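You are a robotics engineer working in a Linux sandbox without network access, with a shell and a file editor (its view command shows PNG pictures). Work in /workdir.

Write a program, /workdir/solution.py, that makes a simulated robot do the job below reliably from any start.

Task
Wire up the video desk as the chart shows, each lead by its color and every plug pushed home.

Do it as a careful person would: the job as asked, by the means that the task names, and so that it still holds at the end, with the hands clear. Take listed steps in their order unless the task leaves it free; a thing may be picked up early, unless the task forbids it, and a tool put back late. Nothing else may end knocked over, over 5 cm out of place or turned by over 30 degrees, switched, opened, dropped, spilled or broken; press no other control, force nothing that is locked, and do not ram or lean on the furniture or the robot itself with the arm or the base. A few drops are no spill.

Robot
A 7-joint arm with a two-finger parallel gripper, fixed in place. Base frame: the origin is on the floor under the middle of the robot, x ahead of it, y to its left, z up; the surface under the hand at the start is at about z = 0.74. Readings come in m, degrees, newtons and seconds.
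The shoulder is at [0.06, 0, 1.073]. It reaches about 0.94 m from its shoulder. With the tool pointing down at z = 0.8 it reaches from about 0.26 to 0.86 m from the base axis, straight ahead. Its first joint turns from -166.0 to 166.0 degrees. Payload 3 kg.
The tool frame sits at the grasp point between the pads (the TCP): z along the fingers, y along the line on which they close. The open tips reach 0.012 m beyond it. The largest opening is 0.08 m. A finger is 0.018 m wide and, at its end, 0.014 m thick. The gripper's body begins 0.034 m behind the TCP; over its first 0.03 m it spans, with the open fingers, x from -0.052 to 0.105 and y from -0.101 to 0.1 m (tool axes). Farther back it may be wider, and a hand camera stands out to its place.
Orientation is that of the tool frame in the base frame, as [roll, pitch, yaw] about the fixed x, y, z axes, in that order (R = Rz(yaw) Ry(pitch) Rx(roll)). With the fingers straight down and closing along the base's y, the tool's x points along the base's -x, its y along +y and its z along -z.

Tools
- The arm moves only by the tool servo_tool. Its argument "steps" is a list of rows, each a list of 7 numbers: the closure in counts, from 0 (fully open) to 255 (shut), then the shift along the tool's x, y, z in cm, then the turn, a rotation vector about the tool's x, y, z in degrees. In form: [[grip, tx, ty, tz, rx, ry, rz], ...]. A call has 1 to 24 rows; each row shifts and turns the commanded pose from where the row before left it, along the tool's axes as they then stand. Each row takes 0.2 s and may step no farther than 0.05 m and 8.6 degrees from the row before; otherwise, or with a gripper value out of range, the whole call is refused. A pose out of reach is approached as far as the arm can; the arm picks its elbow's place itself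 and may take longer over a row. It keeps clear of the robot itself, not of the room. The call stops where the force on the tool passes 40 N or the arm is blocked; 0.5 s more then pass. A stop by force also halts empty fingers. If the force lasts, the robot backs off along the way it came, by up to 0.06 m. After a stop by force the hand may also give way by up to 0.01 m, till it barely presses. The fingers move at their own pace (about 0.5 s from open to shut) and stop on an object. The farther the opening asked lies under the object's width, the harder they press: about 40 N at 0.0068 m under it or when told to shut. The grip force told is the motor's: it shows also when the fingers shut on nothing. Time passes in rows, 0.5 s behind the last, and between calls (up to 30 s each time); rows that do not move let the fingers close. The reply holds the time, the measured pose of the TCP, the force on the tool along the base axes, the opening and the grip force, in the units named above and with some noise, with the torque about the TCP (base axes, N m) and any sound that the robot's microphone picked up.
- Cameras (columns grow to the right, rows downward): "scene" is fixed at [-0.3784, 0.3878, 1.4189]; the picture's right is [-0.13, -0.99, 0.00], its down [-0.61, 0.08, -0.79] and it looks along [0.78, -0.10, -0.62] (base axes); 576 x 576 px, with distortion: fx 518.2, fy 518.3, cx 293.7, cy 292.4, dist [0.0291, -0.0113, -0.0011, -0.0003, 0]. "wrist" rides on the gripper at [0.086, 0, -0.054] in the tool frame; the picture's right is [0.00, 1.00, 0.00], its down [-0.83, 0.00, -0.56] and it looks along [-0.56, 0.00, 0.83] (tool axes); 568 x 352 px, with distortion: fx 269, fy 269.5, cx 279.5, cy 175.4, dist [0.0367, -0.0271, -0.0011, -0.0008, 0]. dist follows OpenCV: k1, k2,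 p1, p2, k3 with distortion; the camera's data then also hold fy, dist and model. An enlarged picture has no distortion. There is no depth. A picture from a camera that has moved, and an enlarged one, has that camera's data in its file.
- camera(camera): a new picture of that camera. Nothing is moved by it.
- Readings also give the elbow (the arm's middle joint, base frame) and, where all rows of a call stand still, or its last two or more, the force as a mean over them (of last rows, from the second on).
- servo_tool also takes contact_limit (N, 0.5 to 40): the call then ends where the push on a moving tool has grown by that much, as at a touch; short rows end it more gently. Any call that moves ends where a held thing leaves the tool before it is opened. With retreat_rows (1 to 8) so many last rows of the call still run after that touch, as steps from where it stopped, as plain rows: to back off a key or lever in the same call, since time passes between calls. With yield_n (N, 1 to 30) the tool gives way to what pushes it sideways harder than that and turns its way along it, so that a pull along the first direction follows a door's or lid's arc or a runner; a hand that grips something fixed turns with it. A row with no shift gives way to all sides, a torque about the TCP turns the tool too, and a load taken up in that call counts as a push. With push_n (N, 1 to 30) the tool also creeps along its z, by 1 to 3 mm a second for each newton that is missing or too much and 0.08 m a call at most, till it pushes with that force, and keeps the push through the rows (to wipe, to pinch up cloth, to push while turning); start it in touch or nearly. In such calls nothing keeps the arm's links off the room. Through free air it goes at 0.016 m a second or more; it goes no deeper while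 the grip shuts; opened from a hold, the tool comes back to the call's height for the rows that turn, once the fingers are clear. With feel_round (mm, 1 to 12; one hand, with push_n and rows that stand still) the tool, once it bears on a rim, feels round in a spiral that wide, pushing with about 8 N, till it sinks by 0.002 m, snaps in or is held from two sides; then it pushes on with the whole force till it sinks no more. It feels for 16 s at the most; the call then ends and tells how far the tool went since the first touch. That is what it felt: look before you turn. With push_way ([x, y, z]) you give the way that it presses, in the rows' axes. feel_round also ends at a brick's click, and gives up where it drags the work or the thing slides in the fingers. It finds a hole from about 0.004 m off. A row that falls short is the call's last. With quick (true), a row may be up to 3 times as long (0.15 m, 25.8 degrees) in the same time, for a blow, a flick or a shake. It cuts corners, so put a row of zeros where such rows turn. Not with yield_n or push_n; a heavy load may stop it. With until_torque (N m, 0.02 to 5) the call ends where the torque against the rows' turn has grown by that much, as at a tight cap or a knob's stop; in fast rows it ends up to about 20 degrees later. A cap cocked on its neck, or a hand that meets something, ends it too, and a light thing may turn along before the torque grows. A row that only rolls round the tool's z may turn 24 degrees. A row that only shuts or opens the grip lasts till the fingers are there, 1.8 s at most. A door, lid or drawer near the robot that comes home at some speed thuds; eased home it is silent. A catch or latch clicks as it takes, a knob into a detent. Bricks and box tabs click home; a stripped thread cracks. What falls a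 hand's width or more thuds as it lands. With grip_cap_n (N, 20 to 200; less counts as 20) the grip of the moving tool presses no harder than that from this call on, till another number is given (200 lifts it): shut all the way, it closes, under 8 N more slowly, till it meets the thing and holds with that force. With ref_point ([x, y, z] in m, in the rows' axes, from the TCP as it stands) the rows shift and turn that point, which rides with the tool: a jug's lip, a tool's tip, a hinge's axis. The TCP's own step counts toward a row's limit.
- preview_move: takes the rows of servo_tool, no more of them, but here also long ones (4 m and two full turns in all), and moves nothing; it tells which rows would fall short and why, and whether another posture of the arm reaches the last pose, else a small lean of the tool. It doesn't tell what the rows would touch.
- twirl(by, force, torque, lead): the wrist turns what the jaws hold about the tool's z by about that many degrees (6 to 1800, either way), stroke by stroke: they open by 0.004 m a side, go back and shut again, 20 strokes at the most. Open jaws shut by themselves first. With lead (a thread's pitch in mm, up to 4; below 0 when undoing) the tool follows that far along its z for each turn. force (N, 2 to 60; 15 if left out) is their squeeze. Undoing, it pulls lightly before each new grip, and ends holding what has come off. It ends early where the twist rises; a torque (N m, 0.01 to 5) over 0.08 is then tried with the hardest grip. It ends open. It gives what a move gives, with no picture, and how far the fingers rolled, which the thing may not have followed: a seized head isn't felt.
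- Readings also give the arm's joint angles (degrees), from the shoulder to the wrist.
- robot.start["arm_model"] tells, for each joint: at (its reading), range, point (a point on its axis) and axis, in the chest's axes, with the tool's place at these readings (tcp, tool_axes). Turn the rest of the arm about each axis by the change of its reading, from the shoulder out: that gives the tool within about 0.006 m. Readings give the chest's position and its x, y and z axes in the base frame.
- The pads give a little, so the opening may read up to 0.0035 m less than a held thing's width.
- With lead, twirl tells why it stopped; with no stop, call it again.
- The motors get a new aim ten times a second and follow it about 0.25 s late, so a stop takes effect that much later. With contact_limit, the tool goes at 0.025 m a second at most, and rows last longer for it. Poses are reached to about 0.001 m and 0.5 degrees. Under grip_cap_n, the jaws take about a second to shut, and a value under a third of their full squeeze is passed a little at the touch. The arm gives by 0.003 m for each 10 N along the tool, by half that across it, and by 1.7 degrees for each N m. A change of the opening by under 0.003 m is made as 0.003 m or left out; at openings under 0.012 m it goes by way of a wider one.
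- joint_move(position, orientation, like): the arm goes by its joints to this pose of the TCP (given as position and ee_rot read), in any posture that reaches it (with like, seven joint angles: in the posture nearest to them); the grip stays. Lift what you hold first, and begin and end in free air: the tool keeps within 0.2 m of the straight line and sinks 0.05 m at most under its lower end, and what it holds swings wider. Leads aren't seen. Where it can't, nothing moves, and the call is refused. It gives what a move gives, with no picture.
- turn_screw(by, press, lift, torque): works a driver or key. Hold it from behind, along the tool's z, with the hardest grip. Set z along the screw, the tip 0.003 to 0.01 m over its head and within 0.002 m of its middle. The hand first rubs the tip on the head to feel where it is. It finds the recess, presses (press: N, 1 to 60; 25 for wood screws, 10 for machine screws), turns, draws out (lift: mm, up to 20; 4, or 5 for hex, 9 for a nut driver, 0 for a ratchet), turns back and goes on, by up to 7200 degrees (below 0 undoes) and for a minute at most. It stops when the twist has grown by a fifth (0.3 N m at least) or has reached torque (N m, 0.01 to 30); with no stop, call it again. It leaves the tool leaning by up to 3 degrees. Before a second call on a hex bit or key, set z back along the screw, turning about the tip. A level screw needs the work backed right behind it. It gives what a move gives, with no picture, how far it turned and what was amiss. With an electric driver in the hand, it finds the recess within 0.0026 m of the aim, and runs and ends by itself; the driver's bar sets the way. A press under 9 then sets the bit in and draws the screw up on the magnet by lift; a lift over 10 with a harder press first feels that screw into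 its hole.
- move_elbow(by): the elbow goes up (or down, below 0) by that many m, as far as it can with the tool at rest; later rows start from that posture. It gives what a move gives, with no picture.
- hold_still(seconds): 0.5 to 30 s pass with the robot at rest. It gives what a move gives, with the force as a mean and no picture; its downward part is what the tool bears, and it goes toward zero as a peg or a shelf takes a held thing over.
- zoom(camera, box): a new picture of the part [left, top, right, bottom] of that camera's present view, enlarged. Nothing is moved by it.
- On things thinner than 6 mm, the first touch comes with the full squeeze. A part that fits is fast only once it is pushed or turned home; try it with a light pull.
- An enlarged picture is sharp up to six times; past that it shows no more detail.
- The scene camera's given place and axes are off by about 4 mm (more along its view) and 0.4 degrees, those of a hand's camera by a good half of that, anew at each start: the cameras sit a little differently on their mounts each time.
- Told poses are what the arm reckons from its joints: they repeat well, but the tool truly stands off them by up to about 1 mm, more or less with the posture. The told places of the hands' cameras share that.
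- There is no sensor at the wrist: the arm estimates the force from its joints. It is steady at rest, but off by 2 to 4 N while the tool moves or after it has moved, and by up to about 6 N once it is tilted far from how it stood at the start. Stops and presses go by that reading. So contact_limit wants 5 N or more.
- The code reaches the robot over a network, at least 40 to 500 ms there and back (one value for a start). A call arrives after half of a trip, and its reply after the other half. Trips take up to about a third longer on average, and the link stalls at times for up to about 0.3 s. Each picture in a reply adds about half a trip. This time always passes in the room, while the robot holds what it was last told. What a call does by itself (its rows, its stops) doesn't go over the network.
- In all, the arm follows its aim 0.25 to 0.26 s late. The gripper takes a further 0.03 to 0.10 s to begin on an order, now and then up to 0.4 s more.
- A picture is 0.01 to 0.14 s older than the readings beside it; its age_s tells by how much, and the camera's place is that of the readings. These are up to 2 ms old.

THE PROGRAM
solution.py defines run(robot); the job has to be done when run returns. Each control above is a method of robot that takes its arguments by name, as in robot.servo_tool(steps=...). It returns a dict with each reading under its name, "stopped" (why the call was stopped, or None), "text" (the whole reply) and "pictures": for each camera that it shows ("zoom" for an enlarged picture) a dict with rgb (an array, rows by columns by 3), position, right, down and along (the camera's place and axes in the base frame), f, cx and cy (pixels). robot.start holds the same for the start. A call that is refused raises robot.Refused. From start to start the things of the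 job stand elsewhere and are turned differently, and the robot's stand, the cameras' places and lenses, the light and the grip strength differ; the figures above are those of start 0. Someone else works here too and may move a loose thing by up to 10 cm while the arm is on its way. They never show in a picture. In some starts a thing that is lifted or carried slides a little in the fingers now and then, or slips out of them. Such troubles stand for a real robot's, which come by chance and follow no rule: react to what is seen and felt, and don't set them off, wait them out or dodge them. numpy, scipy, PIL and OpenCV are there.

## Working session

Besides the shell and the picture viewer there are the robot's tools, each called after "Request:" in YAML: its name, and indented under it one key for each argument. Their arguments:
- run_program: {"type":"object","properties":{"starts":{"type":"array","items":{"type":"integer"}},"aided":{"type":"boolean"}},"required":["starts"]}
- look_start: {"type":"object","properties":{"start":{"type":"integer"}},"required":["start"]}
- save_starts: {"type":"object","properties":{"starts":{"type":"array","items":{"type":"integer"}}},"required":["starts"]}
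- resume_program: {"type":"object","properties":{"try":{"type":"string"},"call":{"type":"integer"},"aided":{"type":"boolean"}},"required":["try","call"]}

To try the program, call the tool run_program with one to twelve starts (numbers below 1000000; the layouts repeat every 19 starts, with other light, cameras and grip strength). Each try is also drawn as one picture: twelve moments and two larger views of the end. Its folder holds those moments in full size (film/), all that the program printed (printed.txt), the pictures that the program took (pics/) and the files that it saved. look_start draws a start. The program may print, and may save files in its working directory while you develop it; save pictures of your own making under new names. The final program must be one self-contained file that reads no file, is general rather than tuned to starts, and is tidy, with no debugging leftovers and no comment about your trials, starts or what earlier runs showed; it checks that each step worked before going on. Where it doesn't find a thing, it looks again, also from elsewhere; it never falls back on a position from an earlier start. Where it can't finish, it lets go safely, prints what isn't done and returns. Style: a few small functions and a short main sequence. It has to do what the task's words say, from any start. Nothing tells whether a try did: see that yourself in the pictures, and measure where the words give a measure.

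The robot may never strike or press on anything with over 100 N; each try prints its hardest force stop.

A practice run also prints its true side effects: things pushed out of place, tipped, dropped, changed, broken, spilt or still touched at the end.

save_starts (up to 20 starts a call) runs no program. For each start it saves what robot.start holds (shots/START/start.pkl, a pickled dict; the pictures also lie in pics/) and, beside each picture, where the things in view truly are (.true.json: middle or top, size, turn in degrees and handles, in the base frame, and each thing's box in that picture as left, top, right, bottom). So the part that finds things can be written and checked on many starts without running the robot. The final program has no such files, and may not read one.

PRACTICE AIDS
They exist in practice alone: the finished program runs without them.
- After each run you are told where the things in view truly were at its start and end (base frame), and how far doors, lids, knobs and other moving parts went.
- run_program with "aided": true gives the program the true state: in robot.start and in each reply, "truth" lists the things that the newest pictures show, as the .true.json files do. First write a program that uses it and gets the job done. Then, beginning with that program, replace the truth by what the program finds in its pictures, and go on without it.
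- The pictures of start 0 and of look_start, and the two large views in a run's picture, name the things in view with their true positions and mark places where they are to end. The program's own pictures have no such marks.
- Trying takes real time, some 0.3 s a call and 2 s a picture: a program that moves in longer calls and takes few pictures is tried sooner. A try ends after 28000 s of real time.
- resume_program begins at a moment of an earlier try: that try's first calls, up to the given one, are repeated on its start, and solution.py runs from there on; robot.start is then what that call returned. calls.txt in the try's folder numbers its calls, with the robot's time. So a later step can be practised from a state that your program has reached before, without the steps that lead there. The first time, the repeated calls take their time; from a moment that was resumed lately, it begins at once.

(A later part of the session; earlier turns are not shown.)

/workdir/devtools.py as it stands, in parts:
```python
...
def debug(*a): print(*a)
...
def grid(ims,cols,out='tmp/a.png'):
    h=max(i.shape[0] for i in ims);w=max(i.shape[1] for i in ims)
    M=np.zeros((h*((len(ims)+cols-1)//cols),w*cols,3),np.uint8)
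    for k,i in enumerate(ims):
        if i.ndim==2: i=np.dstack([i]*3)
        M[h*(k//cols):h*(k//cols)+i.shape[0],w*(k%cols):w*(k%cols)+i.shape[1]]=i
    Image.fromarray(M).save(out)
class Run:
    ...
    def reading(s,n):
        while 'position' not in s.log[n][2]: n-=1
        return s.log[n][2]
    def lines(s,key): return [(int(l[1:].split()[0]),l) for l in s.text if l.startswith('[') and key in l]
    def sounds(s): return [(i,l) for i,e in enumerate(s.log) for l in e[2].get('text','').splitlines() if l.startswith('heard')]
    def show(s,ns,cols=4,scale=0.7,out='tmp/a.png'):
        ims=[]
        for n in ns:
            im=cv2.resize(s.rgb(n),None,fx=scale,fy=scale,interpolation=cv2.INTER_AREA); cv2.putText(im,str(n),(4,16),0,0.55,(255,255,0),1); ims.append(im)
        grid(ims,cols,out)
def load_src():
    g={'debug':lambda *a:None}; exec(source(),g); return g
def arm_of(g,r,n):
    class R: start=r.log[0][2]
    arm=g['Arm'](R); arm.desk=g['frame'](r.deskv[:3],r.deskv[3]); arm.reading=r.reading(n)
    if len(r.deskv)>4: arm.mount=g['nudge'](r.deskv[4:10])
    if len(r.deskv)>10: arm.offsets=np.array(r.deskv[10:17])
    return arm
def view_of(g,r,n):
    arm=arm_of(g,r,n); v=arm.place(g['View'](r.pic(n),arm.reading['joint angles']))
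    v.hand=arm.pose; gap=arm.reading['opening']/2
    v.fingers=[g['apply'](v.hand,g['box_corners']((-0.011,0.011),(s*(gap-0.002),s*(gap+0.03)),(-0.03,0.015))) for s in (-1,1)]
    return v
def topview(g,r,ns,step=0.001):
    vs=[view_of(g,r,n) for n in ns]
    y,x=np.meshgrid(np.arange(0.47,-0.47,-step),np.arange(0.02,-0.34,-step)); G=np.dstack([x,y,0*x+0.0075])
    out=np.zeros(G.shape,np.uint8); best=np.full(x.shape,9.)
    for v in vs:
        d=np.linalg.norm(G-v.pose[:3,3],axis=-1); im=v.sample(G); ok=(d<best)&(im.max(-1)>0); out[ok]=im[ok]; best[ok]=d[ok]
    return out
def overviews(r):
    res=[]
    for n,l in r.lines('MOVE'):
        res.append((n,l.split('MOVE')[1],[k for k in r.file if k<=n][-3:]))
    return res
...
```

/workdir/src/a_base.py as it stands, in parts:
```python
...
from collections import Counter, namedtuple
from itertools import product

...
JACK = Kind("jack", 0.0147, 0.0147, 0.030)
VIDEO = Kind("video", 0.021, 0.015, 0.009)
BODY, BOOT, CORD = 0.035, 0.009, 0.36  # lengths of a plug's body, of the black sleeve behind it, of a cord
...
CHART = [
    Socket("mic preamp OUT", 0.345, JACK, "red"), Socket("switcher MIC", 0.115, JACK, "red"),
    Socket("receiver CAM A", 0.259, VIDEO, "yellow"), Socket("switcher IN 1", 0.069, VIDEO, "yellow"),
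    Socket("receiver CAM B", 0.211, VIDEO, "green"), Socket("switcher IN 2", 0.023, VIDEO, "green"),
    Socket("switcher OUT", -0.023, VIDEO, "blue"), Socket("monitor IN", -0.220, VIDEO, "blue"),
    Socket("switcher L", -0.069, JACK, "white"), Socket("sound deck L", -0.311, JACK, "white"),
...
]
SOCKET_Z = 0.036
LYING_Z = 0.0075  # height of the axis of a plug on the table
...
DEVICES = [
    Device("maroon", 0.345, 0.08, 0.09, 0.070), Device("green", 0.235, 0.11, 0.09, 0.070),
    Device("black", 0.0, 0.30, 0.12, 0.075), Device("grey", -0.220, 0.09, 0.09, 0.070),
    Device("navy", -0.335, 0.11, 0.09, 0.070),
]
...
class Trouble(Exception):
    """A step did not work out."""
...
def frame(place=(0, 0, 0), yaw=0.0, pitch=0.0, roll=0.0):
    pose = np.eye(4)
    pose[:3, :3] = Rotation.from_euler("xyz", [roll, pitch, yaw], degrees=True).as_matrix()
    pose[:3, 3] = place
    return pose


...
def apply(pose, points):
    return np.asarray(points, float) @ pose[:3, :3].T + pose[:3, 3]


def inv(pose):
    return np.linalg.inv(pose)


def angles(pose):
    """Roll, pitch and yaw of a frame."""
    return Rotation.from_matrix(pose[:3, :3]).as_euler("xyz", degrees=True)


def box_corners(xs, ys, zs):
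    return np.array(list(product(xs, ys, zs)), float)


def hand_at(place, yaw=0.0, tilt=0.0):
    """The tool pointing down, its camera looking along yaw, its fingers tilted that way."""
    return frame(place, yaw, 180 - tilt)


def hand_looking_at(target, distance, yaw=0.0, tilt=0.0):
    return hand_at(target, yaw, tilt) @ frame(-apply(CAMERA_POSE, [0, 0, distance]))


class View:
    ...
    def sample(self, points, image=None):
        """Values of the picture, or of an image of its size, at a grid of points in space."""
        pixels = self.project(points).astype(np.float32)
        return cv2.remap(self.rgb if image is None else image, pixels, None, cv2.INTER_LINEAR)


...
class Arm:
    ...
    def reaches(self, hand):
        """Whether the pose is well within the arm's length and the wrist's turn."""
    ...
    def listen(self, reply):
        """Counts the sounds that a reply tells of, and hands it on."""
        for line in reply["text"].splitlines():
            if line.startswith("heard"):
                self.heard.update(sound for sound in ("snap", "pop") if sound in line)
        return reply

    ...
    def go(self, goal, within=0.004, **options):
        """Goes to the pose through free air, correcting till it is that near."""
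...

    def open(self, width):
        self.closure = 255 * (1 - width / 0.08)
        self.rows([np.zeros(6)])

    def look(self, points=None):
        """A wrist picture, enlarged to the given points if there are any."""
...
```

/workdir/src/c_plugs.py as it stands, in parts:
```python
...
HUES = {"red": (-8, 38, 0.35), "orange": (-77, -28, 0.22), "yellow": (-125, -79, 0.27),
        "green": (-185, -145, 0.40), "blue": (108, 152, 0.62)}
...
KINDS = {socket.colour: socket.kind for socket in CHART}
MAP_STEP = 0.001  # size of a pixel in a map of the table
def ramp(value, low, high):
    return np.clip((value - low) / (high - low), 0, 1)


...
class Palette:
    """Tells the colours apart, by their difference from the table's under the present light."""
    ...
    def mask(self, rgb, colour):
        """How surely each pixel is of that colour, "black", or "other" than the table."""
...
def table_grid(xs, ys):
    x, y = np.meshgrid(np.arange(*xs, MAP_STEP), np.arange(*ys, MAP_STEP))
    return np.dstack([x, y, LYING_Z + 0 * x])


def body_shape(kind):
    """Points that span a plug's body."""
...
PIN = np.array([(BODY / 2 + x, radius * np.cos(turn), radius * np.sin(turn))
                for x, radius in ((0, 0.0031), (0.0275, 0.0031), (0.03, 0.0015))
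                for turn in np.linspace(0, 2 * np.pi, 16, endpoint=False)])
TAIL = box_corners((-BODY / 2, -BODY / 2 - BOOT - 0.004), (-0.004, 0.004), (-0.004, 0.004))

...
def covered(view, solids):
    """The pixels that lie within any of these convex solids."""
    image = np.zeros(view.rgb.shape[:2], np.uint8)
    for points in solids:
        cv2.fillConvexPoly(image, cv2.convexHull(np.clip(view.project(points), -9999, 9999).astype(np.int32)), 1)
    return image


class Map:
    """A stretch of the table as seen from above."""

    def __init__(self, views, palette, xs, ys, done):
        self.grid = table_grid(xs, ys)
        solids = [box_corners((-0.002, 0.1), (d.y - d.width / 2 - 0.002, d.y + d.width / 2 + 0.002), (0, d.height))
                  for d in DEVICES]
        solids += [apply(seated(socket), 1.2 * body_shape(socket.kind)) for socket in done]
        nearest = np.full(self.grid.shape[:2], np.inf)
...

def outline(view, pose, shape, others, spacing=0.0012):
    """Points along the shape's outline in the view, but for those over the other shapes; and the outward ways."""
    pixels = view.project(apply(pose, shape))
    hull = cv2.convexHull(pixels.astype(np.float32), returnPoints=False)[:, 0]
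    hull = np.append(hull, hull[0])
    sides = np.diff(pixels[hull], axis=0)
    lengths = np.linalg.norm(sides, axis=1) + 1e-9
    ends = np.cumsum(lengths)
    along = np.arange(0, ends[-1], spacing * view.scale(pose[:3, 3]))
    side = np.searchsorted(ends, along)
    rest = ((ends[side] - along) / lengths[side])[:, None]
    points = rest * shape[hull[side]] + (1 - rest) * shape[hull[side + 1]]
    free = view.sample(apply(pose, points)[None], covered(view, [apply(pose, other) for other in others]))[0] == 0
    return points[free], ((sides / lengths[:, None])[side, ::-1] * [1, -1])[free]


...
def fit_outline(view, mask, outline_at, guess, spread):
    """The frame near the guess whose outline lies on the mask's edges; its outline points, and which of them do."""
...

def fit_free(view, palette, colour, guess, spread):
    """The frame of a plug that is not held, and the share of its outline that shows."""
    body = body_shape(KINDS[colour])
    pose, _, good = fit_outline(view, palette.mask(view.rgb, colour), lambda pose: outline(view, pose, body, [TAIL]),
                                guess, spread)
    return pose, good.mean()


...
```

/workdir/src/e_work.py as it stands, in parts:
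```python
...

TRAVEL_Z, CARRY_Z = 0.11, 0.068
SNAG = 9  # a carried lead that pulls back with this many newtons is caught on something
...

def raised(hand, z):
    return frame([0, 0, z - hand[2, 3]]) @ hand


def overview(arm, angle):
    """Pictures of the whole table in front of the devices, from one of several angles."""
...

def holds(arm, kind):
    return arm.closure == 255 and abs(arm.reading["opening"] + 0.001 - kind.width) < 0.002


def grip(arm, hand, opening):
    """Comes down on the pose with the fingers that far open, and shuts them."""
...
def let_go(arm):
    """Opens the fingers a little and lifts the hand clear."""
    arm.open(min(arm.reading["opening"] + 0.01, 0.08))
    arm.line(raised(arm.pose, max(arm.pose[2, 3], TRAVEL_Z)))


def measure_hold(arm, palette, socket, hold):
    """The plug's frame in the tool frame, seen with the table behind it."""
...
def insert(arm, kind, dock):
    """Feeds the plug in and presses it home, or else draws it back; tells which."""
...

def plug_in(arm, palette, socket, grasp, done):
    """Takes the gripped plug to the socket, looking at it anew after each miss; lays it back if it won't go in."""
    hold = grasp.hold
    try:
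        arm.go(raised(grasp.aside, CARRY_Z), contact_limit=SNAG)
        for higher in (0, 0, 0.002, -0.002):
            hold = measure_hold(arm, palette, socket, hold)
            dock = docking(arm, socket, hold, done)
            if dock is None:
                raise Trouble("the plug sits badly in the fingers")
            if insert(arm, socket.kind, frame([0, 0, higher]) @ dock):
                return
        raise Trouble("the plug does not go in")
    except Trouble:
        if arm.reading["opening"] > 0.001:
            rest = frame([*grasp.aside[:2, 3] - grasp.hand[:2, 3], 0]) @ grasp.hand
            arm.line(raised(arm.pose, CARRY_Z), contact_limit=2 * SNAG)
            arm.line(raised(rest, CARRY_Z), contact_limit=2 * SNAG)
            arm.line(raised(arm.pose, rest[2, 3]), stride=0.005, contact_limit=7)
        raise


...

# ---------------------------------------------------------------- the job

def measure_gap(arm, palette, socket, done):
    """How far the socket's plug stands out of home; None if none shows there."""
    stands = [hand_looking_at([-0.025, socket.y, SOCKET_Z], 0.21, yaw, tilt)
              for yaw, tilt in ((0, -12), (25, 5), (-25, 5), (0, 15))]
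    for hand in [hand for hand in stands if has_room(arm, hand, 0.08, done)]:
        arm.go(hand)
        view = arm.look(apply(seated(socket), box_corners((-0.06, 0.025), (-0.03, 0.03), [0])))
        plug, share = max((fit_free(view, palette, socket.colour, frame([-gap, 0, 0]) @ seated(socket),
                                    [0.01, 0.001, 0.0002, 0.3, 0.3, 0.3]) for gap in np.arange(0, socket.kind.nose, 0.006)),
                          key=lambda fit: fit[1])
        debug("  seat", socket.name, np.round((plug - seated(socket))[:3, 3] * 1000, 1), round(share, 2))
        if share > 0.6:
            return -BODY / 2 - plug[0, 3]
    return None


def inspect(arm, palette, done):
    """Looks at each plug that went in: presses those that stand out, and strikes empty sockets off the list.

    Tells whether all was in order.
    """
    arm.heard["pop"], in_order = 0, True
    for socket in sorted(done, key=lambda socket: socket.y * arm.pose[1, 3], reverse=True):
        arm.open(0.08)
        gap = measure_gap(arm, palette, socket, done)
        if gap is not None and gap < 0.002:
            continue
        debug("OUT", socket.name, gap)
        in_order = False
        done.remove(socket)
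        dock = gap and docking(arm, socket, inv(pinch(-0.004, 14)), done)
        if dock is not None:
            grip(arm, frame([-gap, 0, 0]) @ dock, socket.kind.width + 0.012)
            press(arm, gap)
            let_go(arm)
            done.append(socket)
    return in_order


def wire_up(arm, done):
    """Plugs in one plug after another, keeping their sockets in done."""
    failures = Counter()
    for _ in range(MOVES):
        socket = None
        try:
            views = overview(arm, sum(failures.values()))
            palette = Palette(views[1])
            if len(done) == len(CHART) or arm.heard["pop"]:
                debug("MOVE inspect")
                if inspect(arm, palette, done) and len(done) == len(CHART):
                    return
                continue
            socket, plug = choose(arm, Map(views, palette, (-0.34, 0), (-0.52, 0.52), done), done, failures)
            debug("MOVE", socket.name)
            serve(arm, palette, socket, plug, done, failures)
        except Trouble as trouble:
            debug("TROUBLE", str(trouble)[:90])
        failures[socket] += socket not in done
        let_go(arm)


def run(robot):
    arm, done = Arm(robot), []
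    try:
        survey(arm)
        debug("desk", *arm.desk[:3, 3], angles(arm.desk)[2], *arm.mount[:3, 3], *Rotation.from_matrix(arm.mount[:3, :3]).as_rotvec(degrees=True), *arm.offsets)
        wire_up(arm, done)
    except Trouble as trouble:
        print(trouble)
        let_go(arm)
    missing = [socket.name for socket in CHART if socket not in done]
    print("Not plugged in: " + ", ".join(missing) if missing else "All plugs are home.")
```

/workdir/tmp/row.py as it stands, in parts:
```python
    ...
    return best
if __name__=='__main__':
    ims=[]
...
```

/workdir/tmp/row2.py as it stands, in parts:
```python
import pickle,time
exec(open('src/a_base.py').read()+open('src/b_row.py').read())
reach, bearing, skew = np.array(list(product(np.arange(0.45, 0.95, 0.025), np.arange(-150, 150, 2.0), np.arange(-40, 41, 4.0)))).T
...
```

```bash
cd /workdir; cp -r src tmp/src_v1; python3 - <<'EOF'
def sub(path, old, new):
    s=open(path).read(); assert s.count(old)==1, (path, old, s.count(old)); open(path,'w').write(s.replace(old,new))
a='src/a_base.py'
sub(a,'''SOCKET_Z = 0.036''','''MATES = {a: b for a in CHART for b in CHART if a != b and a.colour == b.colour}
SOCKET_Z = 0.036''')
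sub(a,'''    def open(self, width):''','''    def straighten(self):
        """Brings the elbow back up from wherever it has drifted."""
        self.reading = self.listen(self.robot.move_elbow(by=0.2))

    def open(self, width):''')
sub(a,'''def hand_looking_at(''','''def raised(hand, z):
    return frame([0, 0, z - hand[2, 3]]) @ hand


def hand_looking_at(''')
c='src/c_plugs.py'
s=open(c).read()
i=s.index('class Map:'); j=s.index('def outline(')
s=s[:i]+'''def blurred(layer, width):
    return cv2.GaussianBlur(layer, (0, 0), width / MAP_STEP)


class Map:
    """The table as seen from above: a layer for each colour, taken from the nearest view."""

    def __init__(self, views, palette, done):
        self.grid = table_grid((-0.34, 0), (-0.52, 0.52))
        self.eyes = [view.pose[:3, 3] for view in views]
        solids = [box_corners((-0.002, 0.1), (d.y - d.width / 2 - 0.002, d.y + d.width / 2 + 0.002), (0, d.height))
                  for d in DEVICES]
        solids += [apply(seated(socket), 1.2 * body_shape(socket.kind)) for socket in done]
        nearest = np.full(self.grid.shape[:2], np.inf)
        self.layers = {name: np.zeros(nearest.shape, np.float32) for name in (*KINDS, "black", "other")}
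        for view in views:
            distance = np.linalg.norm(self.grid - view.pose[:3, 3], axis=-1) / view.focal[0]
            better = (view.sample(self.grid, 1 - covered(view, solids + view.fingers)) > 0) & (distance < nearest)
            nearest[better] = distance[better]
            for name, layer in self.layers.items():
                layer[better] = view.sample(self.grid, palette.mask(view.rgb, name))[better]

    def pixels(self, points):
        return ((np.asarray(points)[..., :2] - self.grid[0, 0, :2]) / MAP_STEP).astype(np.float32)

    def at(self, layer, points):
        pixels = self.pixels(points)
        return cv2.remap(layer, pixels.reshape(1, -1, 2), None, cv2.INTER_LINEAR).reshape(pixels.shape[:-1])

    def shadow(self, solid, margin):
        """The pixels that a convex solid hides, with a margin round them."""
        eye = min(self.eyes, key=lambda eye: np.linalg.norm(eye - solid[0]))
        hull = cv2.convexHull(self.pixels(eye + (solid - eye) * (eye[2] - LYING_Z) / (eye[2] - solid[:, 2:])))
        image = cv2.fillConvexPoly(np.zeros(self.grid.shape[:2], np.uint8), hull.round().astype(np.int32), 1)
        return cv2.dilate(image, np.ones((3, 3)), iterations=round(margin / MAP_STEP)) > 0

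    def foreign(self, colours):
        """A layer of the things that have one of these colours."""
        return cv2.morphologyEx(np.max([self.layers[name] for name in colours], axis=0), cv2.MORPH_OPEN, np.ones((3, 3)))

    def trace(self, plug, colour):
        """Frames every 5 mm along the first stretch of the plug's cord, each facing the plug."""
        own, poses = blurred(self.layers[colour], 0.0015), [plug @ frame([-BODY / 2 - BOOT, 0, 0])]
        onward = [(-0.004 * step, 0, 0) for step in (1, 2, 3, 4)]
        while len(poses) < 22:
            ways = [poses[-1] @ frame(yaw=turn) for turn in range(-32, 33, 4)]
            seen = [self.at(own, apply(way, onward)).mean() - 0.01 * abs(i - 8) for i, way in enumerate(ways)]
            if max(seen) < 0.1:
                break
            poses.append(ways[np.argmax(seen)] @ frame([-0.005, 0, 0]))
        return poses

    def litter(self, plug, cord, colour):
        """A layer of everything but this plug and the traced stretch of its cord."""
        kind = KINDS[colour]
        line = cv2.polylines(np.zeros(self.grid.shape[:2], np.uint8),
                             [self.pixels([pose[:3, 3] for pose in [plug, *cord]]).round().astype(np.int32)], False, 1, 11)
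        itself = self.shadow(apply(plug, body_shape(kind)), 0.003) | (line > 0)
        nose = self.shadow(apply(plug, PIN if kind is JACK else BLADE), 0.003)
        others = self.foreign(set(KINDS) - {colour}) * (1 - self.layers[colour])
        return np.where(itself, others, np.where(nose, self.foreign(HUES), self.layers["other"]))

    def plugs(self, colour):
        """Frames of the loose plugs of that colour, the clearest first."""
        kind, bulk, found = KINDS[colour], blurred(self.layers[colour], 0.006), []
        crossed = self.foreign(set(KINDS) - {colour})
        for _ in range(5):
            spot = np.unravel_index(bulk.argmax(), bulk.shape)
            if bulk[spot] < 0.33:
                break
            poses = np.array([frame(self.grid[spot], yaw) @ frame([dx, dy, 0]) for yaw in range(0, 360, 8)
                              for dx in np.arange(-0.012, 0.013, 0.003) for dy in (-0.003, 0, 0.003)])
            filled, score = self.plug_likeness(poses, colour, crossed)
            best = score.argmax()
            if filled[best] > 0.6:
                found.append((score[best], poses[best]))
            bulk[self.shadow(apply(poses[best], body_shape(kind)), 0.006)] = 0
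            bulk[spot] = 0
        return [pose for _, pose in sorted(found, key=lambda item: -item[0])]

    def plug_likeness(self, poses, colour, crossed):
        """For each pose, how well the colour fills a body there, and how like a plug the place is in all."""
        kind, half, own, black = KINDS[colour], BODY / 2, self.layers[colour], self.layers["black"]

        def share(layer, xs, ys):
            patch = np.array(list(product(np.linspace(*xs, 7), np.linspace(*ys, 4))))
            spots = patch @ poses[:, :2, :2].transpose(0, 2, 1) + poses[:, None, :2, 3]
            return np.concatenate([self.at(layer, part).mean(1) for part in np.array_split(spots, 4)])

        side = kind.width / 2
        filled = share(np.maximum(own, 0.6 * crossed), (0.002 - half, half - 0.002), (0.002 - side, side - 0.002))
        beside = sum(share(own, (-half, half), (way * (side + 0.002), way * (side + 0.006))) for way in (-1, 1))
        sleeve = share(black, (-half - 0.008, -half - 0.002), (-0.0015, 0.0015))
        cord = share(own, (-half - 0.020, -half - 0.011), (-0.002, 0.002))
        ahead = share(own, (half + 0.003, half + 0.018), (-0.002, 0.002))
        nose = share(black, (half + 0.002, half + kind.nose), (-0.002, 0.002) if kind is JACK else (-0.006, 0.006))
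        return filled, filled - 0.5 * beside + 0.2 * sleeve + 0.3 * cord - 0.3 * ahead + 0.1 * nose

    def loose(self, done):
        """The frames of the loose plugs, by the sockets that they are to go in."""
        loose = {}
        for colour in KINDS:
            sockets = [socket for socket in CHART if socket.colour == colour and socket not in done]
            plugs = sorted(self.plugs(colour)[:len(sockets)] if sockets else [], key=lambda plug: -plug[1, 3])
            if len(plugs) < len(sockets):
                sockets = [min(sockets, key=lambda socket: abs(socket.y - plug[1, 3])) for plug in plugs]
            loose.update(zip(sockets, plugs))
        return loose


'''+s[j:]
s=s.replace('''TAIL = box_corners''','''BLADE = box_corners((BODY / 2, BODY / 2 + VIDEO.nose), (-0.007, 0.007), (-0.0025, 0.0025))
TAIL = box_corners''')
s=s.replace('''def fit_free(view, palette, colour, guess, spread):
    """The frame of a plug that is not held, and the share of its outline that shows."""
    body = body_shape(KINDS[colour])
    pose, _, good = fit_outline(view, palette.mask(view.rgb, colour), lambda pose: outline(view, pose, body, [TAIL]),
                                guess, spread)
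    return pose, good.mean()
''','''def fit_lying(view, palette, colour, guess):
    """The frame of a plug on the table."""
    body = body_shape(KINDS[colour])
    pose = fit_outline(view, palette.mask(view.rgb, colour), lambda pose: outline(view, pose, body, [TAIL]),
                       guess, [0.005, 0.005, 0.0002, 0.3, 0.3, 10])[0]
    return frame([*pose[:2, 3], LYING_Z], angles(pose)[2])


def fit_seated(view, palette, socket):
    """How far the plug in the socket stands out of home, going by its sleeve; None if no plug shows there."""
    gaps, own = np.arange(-0.003, socket.kind.nose + 0.003, 0.0005), palette.mask(view.rgb, socket.colour)

    def share(mask, start, end, z):
        patch = apply(seated(socket), list(product(np.linspace(start, end, 12) - BODY / 2, (-0.001, 0.001), [z])))
        return view.sample(patch - gaps[:, None, None] * [1, 0, 0], mask).mean(1)

    sleeve = share(palette.mask(view.rgb, "black") * (1 - own), -BOOT, 0, 0.003)
    body = np.minimum(share(own, 0.0005, 0.006, 0.004), share(own, 0.002, 0.016, 0.007))
    best = (sleeve + body).argmax()
    debug("  seat", socket.name, round(gaps[best] * 1000, 1), round(sleeve[best], 2), round(body[best], 2))
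    return gaps[best] if sleeve[best] > 0.5 and body[best] > 0.6 else None
''')
open(c,'w').write(s)
EOF
cat > src/d_plan.py <<'EOF'
# ---------------------------------------------------------------- planning a move

TRAVEL_Z, CARRY_Z = 0.11, 0.068
CLEAN = 2.5  # a grasp that costs no more than this catches nothing but the plug
Grasp = namedtuple("Grasp", "cost hand opening hold")  # hold: the plug in the tool frame, once gripped
Move = namedtuple("Move", "cost socket grasp path inserts")  # path: the hand's poses after gripping


def hand_points(opening):
    """Points that fill the hand, in the tool frame."""
    boxes = [((-0.021, 0.021), (-0.102, 0.102), (-0.055, -0.034)), ((-0.028, 0.028), (-0.102, 0.102), (-0.1, -0.055)),
             ((-0.052, -0.028), (-0.04, 0.04), (-0.08, -0.042)), ((0.075, 0.11), (-0.022, 0.022), (-0.08, -0.046))]
    boxes += [((-0.009, 0.009), (side * opening / 2, side * (opening / 2 + 0.016)), (-0.034, 0.012)) for side in (-1, 1)]
    return np.vstack([np.stack(np.meshgrid(*(np.linspace(*ends, int(np.ptp(ends) / step) + 2)
                                             for ends, step in zip(box, (0.007, 0.014, 0.007)))), -1).reshape(-1, 3)
                      for box in boxes])


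def has_room(arm, hand, opening, done):
    """Whether the hand can stand there, clear of the devices, the chart and the plugs that are in."""
    boxes = [((0, d.y - d.width / 2, 0), (d.depth, d.y + d.width / 2, d.height)) for d in DEVICES]
    boxes += [((0.06, -0.27, 0), (0.09, -0.17, 0.13)), ((0.12, -0.5, 0), (0.3, 0.5, 0.5))]
    for socket in done:
        boxes += [((-length, socket.y - width / 2, SOCKET_Z - 0.0075), (0, socket.y + width / 2, SOCKET_Z + top))
                  for length, width, top in ((BODY + BOOT, socket.kind.width, 0.0075), (0.075, 0.012, 0))]
    if not arm.reaches(hand):
        return False
    points = apply(hand, hand_points(opening))
    return all(np.maximum(low - points, points - high).max(1).min() > 0.002 for low, high in np.array(boxes))


def docking(arm, socket, hold, done):
    """The hand's pose with the held plug home, rolled about a jack's pin if it has to be; or None."""
    for roll in (0, 6, -6, 12, -12, 18, -18, 24, -24) if socket.kind is JACK else (0,):
        hand = seated(socket) @ frame(roll=roll) @ inv(hold)
        if has_room(arm, hand, socket.kind.width + 0.008, done):
            return hand
    return None


def pinch(tilt, clearance=0.0015):
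    """The hand at a point of a lying plug's axis, its fingertips that far over the table."""
    back = 0.012 + 0.009 * np.tan(np.radians(tilt)) - (LYING_Z - clearance) / np.cos(np.radians(tilt))
    return hand_at([0, 0, 0], 0, tilt) @ frame([0, 0, -back])


def new_cord(socket, loose):
    """Roughly where serving the socket lays cord that was not there before."""
    t, mate = np.linspace(0, 1, 50)[:, None], loose.get(MATES[socket], seated(MATES[socket]))
    for sweep in np.arange(0.04, 0.3, 0.01):
        a, b, d, c = (apply(plug, [-BODY / 2 - BOOT - back, 0, 0])[:2]
                      for plug in (seated(socket), mate) for back in (0, sweep))
        cord = (1 - t) ** 3 * a + 3 * t * (1 - t) * ((1 - t) * b + t * c) + t ** 3 * d
        if np.linalg.norm(np.diff(cord, axis=0), axis=1).sum() > CORD:
            break
    return np.vstack([seated(socket)[:2, 3], cord[:24] if MATES[socket] in loose else cord])


def cover(cord, places):
    """How much the cord hinders taking plugs at these places; most where it hangs in the air, near the devices."""
    distance = np.linalg.norm(cord - places[..., None, :2], axis=-1)
    return (ramp(distance, 0.048, 0.025) * (5 + 5 * ramp(cord[:, 0], -0.12, -0.08))).max(-1)


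class Planner:
    """Weighs the moves that can be made with one loose plug."""

    def __init__(self, arm, table, socket, loose, done, tried):
        self.arm, self.table, self.socket, self.loose, self.done = arm, table, socket, loose, done
        self.tried = [move.grasp.hand[:2, 3] for move in tried if move.socket == socket]
        self.plug, self.kind = loose[socket], socket.kind
        self.cord = table.trace(self.plug, socket.colour)
        self.litter = table.litter(self.plug, self.cord, socket.colour)

    def crowding(self, place, opening):
        """The cost of what lies under open fingers at that place; what lies between them counts most."""
        x, y = np.meshgrid(np.linspace(-0.012, 0.012, 13), np.linspace(-1, 1, 33) * (opening / 2 + 0.016))
        weight = np.where(abs(y) < opening / 2 + 0.003, 60, 20)
        return (weight * self.table.at(self.litter, apply(place, np.dstack([x, y, 0 * x])))).mean()

    def grasps(self, spots, width, clearance, best_tilt):
        """The grasps at these spots (cost, frame) of the plug or its cord for which there is room, the cheapest first."""
        options = []
        for (cost, spot), skew, way, slack in product(spots, (0, 10, -10, 20, -20), (0, 180), (0.012, 0.007)):
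            opening = width + slack + 0.0005 * abs(skew)
            cost += self.crowding(spot @ frame(yaw=skew), opening) + 0.033 * abs(skew) + 0.003 * way + 80 * (0.012 - slack)
            cost += sum(1.5 * ramp(np.linalg.norm(spot[:2, 3] - place), 0.025, 0.005) for place in self.tried)
            options += [(cost + 0.04 * abs(tilt - best_tilt), spot, skew, way, tilt, opening) for tilt in (6, 10, 14, 18, 22)]
        for cost, spot, skew, way, tilt, opening in sorted(options, key=lambda option: option[0]):
            square, hand = (spot @ frame(yaw=way + turn) @ pinch(tilt, clearance) for turn in (0, skew))
            if has_room(self.arm, hand, opening, self.done):
                yield Grasp(cost, hand, opening, inv(square) @ self.plug)

    def body_grasps(self):
        """Grasps of the body. The lead's own cord does not show against it, so that is looked for round it."""
        body = apply(self.plug, body_shape(self.kind))
        ring = self.table.shadow(body, 0.008) & ~self.table.shadow(body, 0.004)
        tangle = 50 * (self.litter * self.table.layers[self.socket.colour])[ring].mean()
        spots = [(tangle + 40 * abs(along + 0.002), self.plug @ frame([along, 0, 0]))
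                 for along in (0.008, 0.003, -0.002, -0.006, -0.010, -0.013)]
        return self.grasps(spots, self.kind.width, 0.0015, 14)

    def cord_grasps(self):
        return self.grasps([(1 + 0.1 * i, spot) for i, spot in enumerate(self.cord[1:-1:2])], 0.007, 0.0005, 6)

    def lifting(self, grasp):
        """The hand's way up with the plug, which it first draws out from under whatever lies across its front."""
        plug, tip = grasp.hand @ grasp.hold, BODY / 2 + self.kind.nose
        xs = np.arange(0, tip + 0.006, 0.002)
        x, y = np.meshgrid(xs, np.arange(-0.02, 0.021, 0.002))
        crossed = xs[self.table.at(self.litter, apply(plug, np.dstack([x, y, 0 * x]))).sum(0) > 1.5]
        back = tip + 0.008 - min(crossed, default=tip - 0.007)
        hands = (plug @ frame([tip - back, 0, 0.002], pitch=pitch) @ frame([-tip, 0, 0]) @ inv(grasp.hold)
                 for pitch in (300 * back, 0))
        drawn = next((hand for hand in hands if has_room(self.arm, hand, self.kind.width, self.done)), grasp.hand)
        return [drawn, raised(drawn, CARRY_Z)]

    def place_costs(self, places):
        """How bad these places are for the plug, now and once the other cords are in."""
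        cords = [new_cord(other, plugs) for other in self.loose if other != self.socket
                 for plugs in (self.loose, {}) if other != MATES[self.socket] or plugs]
        cost = np.max([0 * places[:, 0]] + [cover(cord, places) for cord in cords], axis=0)
        cost += 50 * self.table.at(blurred(self.litter, 0.016), places) + 8 * np.linalg.norm(places - self.plug[:3, 3], axis=1)
        apart = places - self.loose.get(MATES[self.socket], seated(MATES[self.socket]))[:3, 3]
        cost += 20 * np.maximum(0.04 - apart[:, 1] * np.sign(self.socket.y - MATES[self.socket].y), 0)
        cost += 30 * np.maximum(np.linalg.norm(apart, axis=1) - 0.2, 0)
        return np.where((abs(places[:, 0] + 0.155) < 0.09) & (abs(places[:, 1]) < 0.44)
                        & (np.linalg.norm(apart, axis=1) < 0.28), cost, np.inf)

    def shifts(self, grasp, on_cord):
        """The best way to drag the plug to a better place with this grasp, and the best way to carry it to one."""
        steps = np.array([(x, y, 0) for x, y in product(np.arange(-0.1, 0.101, 0.01), repeat=2) if np.hypot(x, y) > 0.025])
        places = self.plug[:3, 3] + steps
        cost = grasp.cost + self.place_costs(places)
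        swept = self.table.at(blurred(self.litter, 0.008), grasp.hand[:3, 3] + steps[:, None] * np.linspace(0.3, 1, 12)[:, None])
        backward = -steps @ (self.cord[min(4, len(self.cord) - 1)] if on_cord else self.plug)[:3, 0] / np.linalg.norm(steps, axis=1)
        dragged = cost + 20 * swept.max(1) + (1 - backward) * (4 if on_cord else 0.5 * grasp.cost)
        for i in np.argsort(dragged)[:30]:
            hand = frame(steps[i] + [0, 0, 0.002]) @ grasp.hand
            if dragged[i] < np.inf and hand[0, 3] > -0.3 and has_room(self.arm, hand, grasp.opening, self.done):
                yield Move(dragged[i] + 0.015 * max(abs(angles(self.plug)[2]) - 60, 0), self.socket, grasp, [hand], False)
                break
        heading = angles(self.plug)[2]
        for i in np.argsort(cost)[:30] if grasp.cost < CLEAN and not on_cord else ():
            hand = frame(places[i], heading - np.clip(heading - np.clip(heading, -30, 30), -90, 90)) @ inv(grasp.hold)
            if cost[i] < np.inf and has_room(self.arm, hand, grasp.opening, self.done):
                yield Move(cost[i] + 0.3, self.socket, grasp, [*self.lifting(grasp), raised(hand, CARRY_Z), hand], False)
                break

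    def moves(self):
        """The plug's insertion, if it can be taken cleanly, and its shifts, if it cannot or is in another lead's way."""
        burdens = {socket: {other: cover(new_cord(socket, self.loose), plug[:3, 3])
                            for other, plug in self.loose.items() if other != socket} for socket in self.loose}
        clean = takewhile(lambda grasp: grasp.cost < CLEAN, self.body_grasps())
        grasp = next((grasp for grasp in clean if grasp.hold[0, 0] < 0 and grasp.hold[0, 3] < 0.005
                      and docking(self.arm, self.socket, grasp.hold, self.done) is not None), None)
        then = [sum(burden.values()) - burden[self.socket] for burden in burdens.values() if burden.get(self.socket, 0) > 1]
        if grasp is None:
            then.append(1)
        else:
            yield Move(grasp.cost + sum(burdens[self.socket].values()), self.socket, grasp, self.lifting(grasp), True)
        for grasps, on_cord in ((self.body_grasps(), False), (self.cord_grasps(), True)) if then else ():
            for grasp in islice(grasps, 1):
                yield from (move._replace(cost=1.8 + 0.6 * move.cost + min(then)) for move in self.shifts(grasp, on_cord))


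def best_move(arm, table, sockets, loose, done, tried):
    """The best move with any of these sockets' plugs."""
    moves = [move for socket in sockets for move in Planner(arm, table, socket, loose, done, tried).moves()]
    for m in moves: debug("  option", m.socket.name, np.round(loose[m.socket][:2, 3], 3), round(angles(loose[m.socket])[2]), round(m.grasp.cost, 2), m.inserts or np.round(m.path[-1][:2, 3] - m.grasp.hand[:2, 3], 2), len(m.path), round(m.cost, 2))
    if not moves:
        debug("MOVE none")
        raise Trouble("no plug can be taken")
    return min(moves, key=lambda move: move.cost + 0.5 * sum(other.socket == move.socket for other in tried)
               - 0.5 * (MATES[move.socket] in done))


EOF
python3 - <<'EOF'
def sub(path, old, new):
    s=open(path).read(); assert s.count(old)==1, (path, old, s.count(old)); open(path,'w').write(s.replace(old,new))
sub('/workdir/src/a_base.py','from itertools import product','from itertools import islice, product, takewhile')
e='/workdir/src/e_work.py'
s=open(e).read()
def repl(s,start,end,new):
    i=s.index(start); j=s.index(end,i); return s[:i]+new+s[j:]
s=repl(s,'TRAVEL_Z, CARRY_Z =','def holds(','''SNAG = 8  # a carried lead that pulls back with this many newtons is caught on something
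MOVES = 30


def overview(arm, angle):
    """Pictures of the whole table in front of the devices, from one of several angles."""
    arm.open(0.08)
    x, aside, tilt = ((-0.16, 0, -15), (-0.19, 0.04, -12), (-0.13, -0.04, -22))[angle % 3]
    views = []
    for y in (-0.3, 0, 0.3)[::-1 if arm.pose[1, 3] > 0 else 1]:
        hand = hand_at([x, y + aside, 0.22], tilt=tilt)
        arm.go(hand if arm.reaches(hand) else hand_at([-0.18, 0.9 * y, 0.22], tilt=-10))
        if y == 0:
            arm.straighten()
        views.append(arm.look(box_corners((-0.33, 0), (y - 0.17, y + 0.17), [0])))
    return views


def look_closely(arm, palette, views, plug, colour, done):
    """The map with a close view added and the plug's frame, from as straight above as the arm can look."""
    x, y = plug[:2, 3]
    stands = (hand_looking_at([min(x, -0.06), y, 0], 0.23, 0, tilt) for tilt in (-22, -12, -2, 8, 18))
    arm.go(next((hand for hand in stands if has_room(arm, hand, 0.08, done)), hand_at([-0.16, y, 0.22])))
    view = arm.look(box_corners((x - 0.1, x + 0.08), (y - 0.12, y + 0.12), [0]))
    table = Map([*views, view], palette, done)
    near = [pose for pose in table.plugs(colour) if np.linalg.norm(pose[:3, 3] - plug[:3, 3]) < 0.025]
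    if not near:
        raise Trouble("the plug is no longer there")
    plug = fit_lying(view, palette, colour, near[0])
    debug("hover", np.round(plug[:3, 3], 4), np.round(angles(plug), 1))
    return table, plug


''')
s=repl(s,'def plug_in(','# ---------------------------------------------------------------- the job','''def plug_in(arm, palette, socket, hold, done):
    """Takes the lifted plug into the socket, looking at it anew after each miss."""
    for higher in (0, 0, 0.002, -0.002):
        hold = measure_hold(arm, palette, socket, hold)
        dock = docking(arm, socket, hold, done)
        if dock is None:
            raise Trouble("the plug sits badly in the fingers")
        if insert(arm, socket.kind, frame([0, 0, higher]) @ dock):
            done.append(socket)
            return
    raise Trouble("the plug does not go in")


def carry_out(arm, palette, move, done):
    """Grips the plug and makes the move; if that fails, brings the plug back the way it came."""
    grip(arm, move.grasp.hand, move.grasp.opening)
    if len(move.path) > 1 and not holds(arm, move.socket.kind):
        raise Trouble("the fingers did not close on the plug alone")
    trail = [arm.pose]
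    try:
        arm.go(frame([0, 0, 0.002]) @ arm.pose)
        for hand in move.path:
            arm.go(hand, contact_limit=SNAG)
            trail.append(hand)
        if move.inserts:
            plug_in(arm, palette, move.socket, move.grasp.hold, done)
    except Trouble:
        for hand in reversed(trail) if arm.reading["opening"] > 0.001 else ():
            arm.line(hand, contact_limit=SNAG)
        raise


''')
s=repl(s,'''        plug, share = max((fit_free''','def inspect','''        gap = fit_seated(view, palette, socket)
        if gap is not None:
            return gap
    return None


''')
s=s.replace('inv(pinch(-0.004, 14))','inv(frame([-0.004, 0, 0]) @ pinch(14))')
s=repl(s,'def wire_up','def run(robot)','''def advance(arm, palette, views, done, tried):
    """Picks a move from the overview, plans it again from close by and makes it; notes it in tried if no plug goes in."""
    table = Map(views, palette, done)
    loose = table.loose(done)
    move = best_move(arm, table, loose, loose, done, tried)
    socket = move.socket
    debug("MOVE", socket.name)
    try:
        table, loose[socket] = look_closely(arm, palette, views, loose[socket], socket.colour, done)
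        move = best_move(arm, table, [socket], loose, done, tried)
        g = move.grasp; debug("grasp", round(g.cost, 2), np.round((inv(loose[socket]) @ g.hand)[:3, 3], 3), np.round(angles(inv(loose[socket]) @ g.hand)), round(g.opening, 3), np.round(move.path[-1][:2, 3] - g.hand[:2, 3], 3), len(move.path), move.inserts)
        carry_out(arm, palette, move, done)
    finally:
        if socket not in done:
            tried.append(move)


def wire_up(arm, done):
    """Plugs in one plug after another, keeping their sockets in done."""
    tried, setbacks = [], 0
    for _ in range(MOVES):
        try:
            views = overview(arm, setbacks)
            palette = Palette(views[1])
            if len(done) < len(CHART) and not arm.heard["pop"]:
                advance(arm, palette, views, done, tried)
            elif inspect(arm, palette, done) and len(done) == len(CHART):
                return
        except Trouble as trouble:
            debug("TROUBLE", str(trouble)[:90])
            setbacks += 1
        let_go(arm)


''')
s=s.replace('''    arm.heard["pop"], in_order = 0, True
''','''    debug("MOVE inspect")
    arm.heard["pop"], in_order = 0, True
''')
open(e,'w').write(s)
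EOF
cat > tmp/t8.py <<'EOF'
import sys,time; sys.path.insert(0,'.')
from devtools import *
g=load_src(); g['debug']=print; np.set_printoptions(suppress=True)
r=Run('013_start9'); CH={s.name:s for s in g['CHART']}
pal=g['Palette'](view_of(g,r,overviews(r)[0][2][1]))
for n,l in r.lines('  seat'):
    name=l.split('seat ')[1].split(' [')[0]
    print(g['fit_seated'](view_of(g,r,n),pal,CH[name]))
EOF
python3 tmp/t8.py
```

```text
  seat sound deck R -0.5 0.89 0.97
-0.0005
  seat sound deck L -1.0 0.84 1.0
-0.001
  seat monitor IN -1.0 0.88 1.0
-0.001
  seat switcher R -1.0 0.84 0.62
-0.001
  seat switcher L 0.0 0.84 1.0
0.0
  seat switcher OUT -0.5 0.82 1.0
-0.0005
  seat switcher IN 2 -1.0 0.81 1.0
-0.001
  seat switcher IN 1 -1.0 0.78 0.85
-0.001
  seat switcher MIC -1.0 0.83 1.0
-0.001
  seat receiver CAM B 0.0 0.87 1.0
0.0
  seat receiver CAM A -0.5 0.82 0.98
-0.0005
  seat mic preamp OUT -1.0 0.94 1.0
-0.001
  seat mic preamp OUT -1.0 1.0 1.0
-0.001
  seat mic preamp OUT -1.5 0.94 1.0
-0.0015
  seat mic preamp OUT -1.0 0.99 1.0
-0.001
```

```bash
cd /workdir; sed -i 's/sleeve\[best\] > 0.5 and body\[best\] > 0.6/min(sleeve[best], body[best]) > 0.5/' src/c_plugs.py; sed -i 's/gap < 0.002:/gap < 0.0015:/' src/e_work.py
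cat > plan_off.py <<'EOF'
"""usage: plan_off.py RUN round [round...]: replans offline, draws the best move"""
import sys,time
from devtools import *
g=load_src(); np.set_printoptions(suppress=True)
def done_at(r,n):
    CH={s.name:s for s in g['CHART']}; done=[]; cur=None
    ev=sorted([(k,0,l) for k,l in r.lines('MOVE')]+[(k,1,l) for k,l in r.sounds() if 'snap' in l]+[(k,2,l) for k,l in r.lines('] OUT')])
    for k,t,l in ev:
        if k>n: break
        if t==0: cur=CH.get(l.split('MOVE ')[1])
        elif t==1 and cur and cur not in done: done.append(cur)
        elif t==2 and 'preamp' not in l:
            for s in list(done):
                if s.name+' ' in l: done.remove(s)
    return done
def replan(r,k,verbose=True,step=0.0013):
    n,name,ns=overviews(r)[k]; views=[view_of(g,r,i) for i in ns]; arm=arm_of(g,r,n); done=done_at(r,n)
    g['debug']=(lambda *a:print(*a)) if verbose else (lambda *a:None)
    t=time.time(); pal=g['Palette'](views[1]); table=g['Map'](views,pal,done); loose=table.loose(done); t1=time.time()
    im=topview(g,r,ns,step); px=lambda p:(int((0.47-p[1])/step),int((0.02-p[0])/step))
    for s,p in loose.items():
        cv2.arrowedLine(im,px(p[:3,3]),px(g['apply'](p,[0.03,0,0])),(0,0,0),1)
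        for q in table.trace(p,s.colour): cv2.circle(im,px(q[:3,3]),1,(0,0,0),-1)
    try:
        m=g['best_move'](arm,table,loose,loose,done,[])
        cv2.circle(im,px(m.grasp.hand[:3,3]),6,(255,0,255),2)
        cv2.arrowedLine(im,px(m.grasp.hand[:3,3]),px(g['seated'](m.socket)[:3,3] if m.inserts else m.path[-1][:3,3]),(255,0,255) if len(m.path)>1 else (0,255,255),2)
        txt=f'{m.socket.name} {m.cost:.1f}'
    except g['Trouble']: txt='none'
    print(r.dir,k,len(loose),len(done),txt,round(t1-t,1),round(time.time()-t1,1))
    cv2.putText(im,f'{r.dir[5:]} {k} {txt}',(4,im.shape[0]-5),0,0.5,(255,255,0),1)
    return im
if __name__=='__main__':
    ims=[]; verbose='-v' in sys.argv
    for a in sys.argv[1:]:
        if 'start' in a: r=Run(a)
        elif a!='-v': ims.append(replan(r,int(a),verbose))
    grid(ims,2)
EOF
python3 plan_off.py 013_start0 0 2 8 12 013_start5 0 1 11 013_start1 4 6 14
```

```text
runs/013_start0 0 12 0 receiver CAM A 0.0 1.7 2.9
runs/013_start0 2 10 2 switcher IN 2 0.0 1.6 1.9
runs/013_start0 8 4 8 switcher R 2.1 1.2 1.8
runs/013_start0 12 2 10 receiver CAM B 6.4 0.9 0.3
runs/013_start5 0 11 0 receiver CAM B 0.2 1.6 2.9
runs/013_start5 1 10 1 receiver CAM B 0.9 1.5 2.6
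runs/013_start5 11 2 10 receiver CAM A 7.2 1.3 1.2
runs/013_start1 4 8 4 receiver CAM B 0.5 1.4 1.8
runs/013_start1 6 6 6 receiver CAM B 1.3 1.3 1.1
runs/013_start1 14 2 10 receiver CAM B 9.4 1.0 0.9
```

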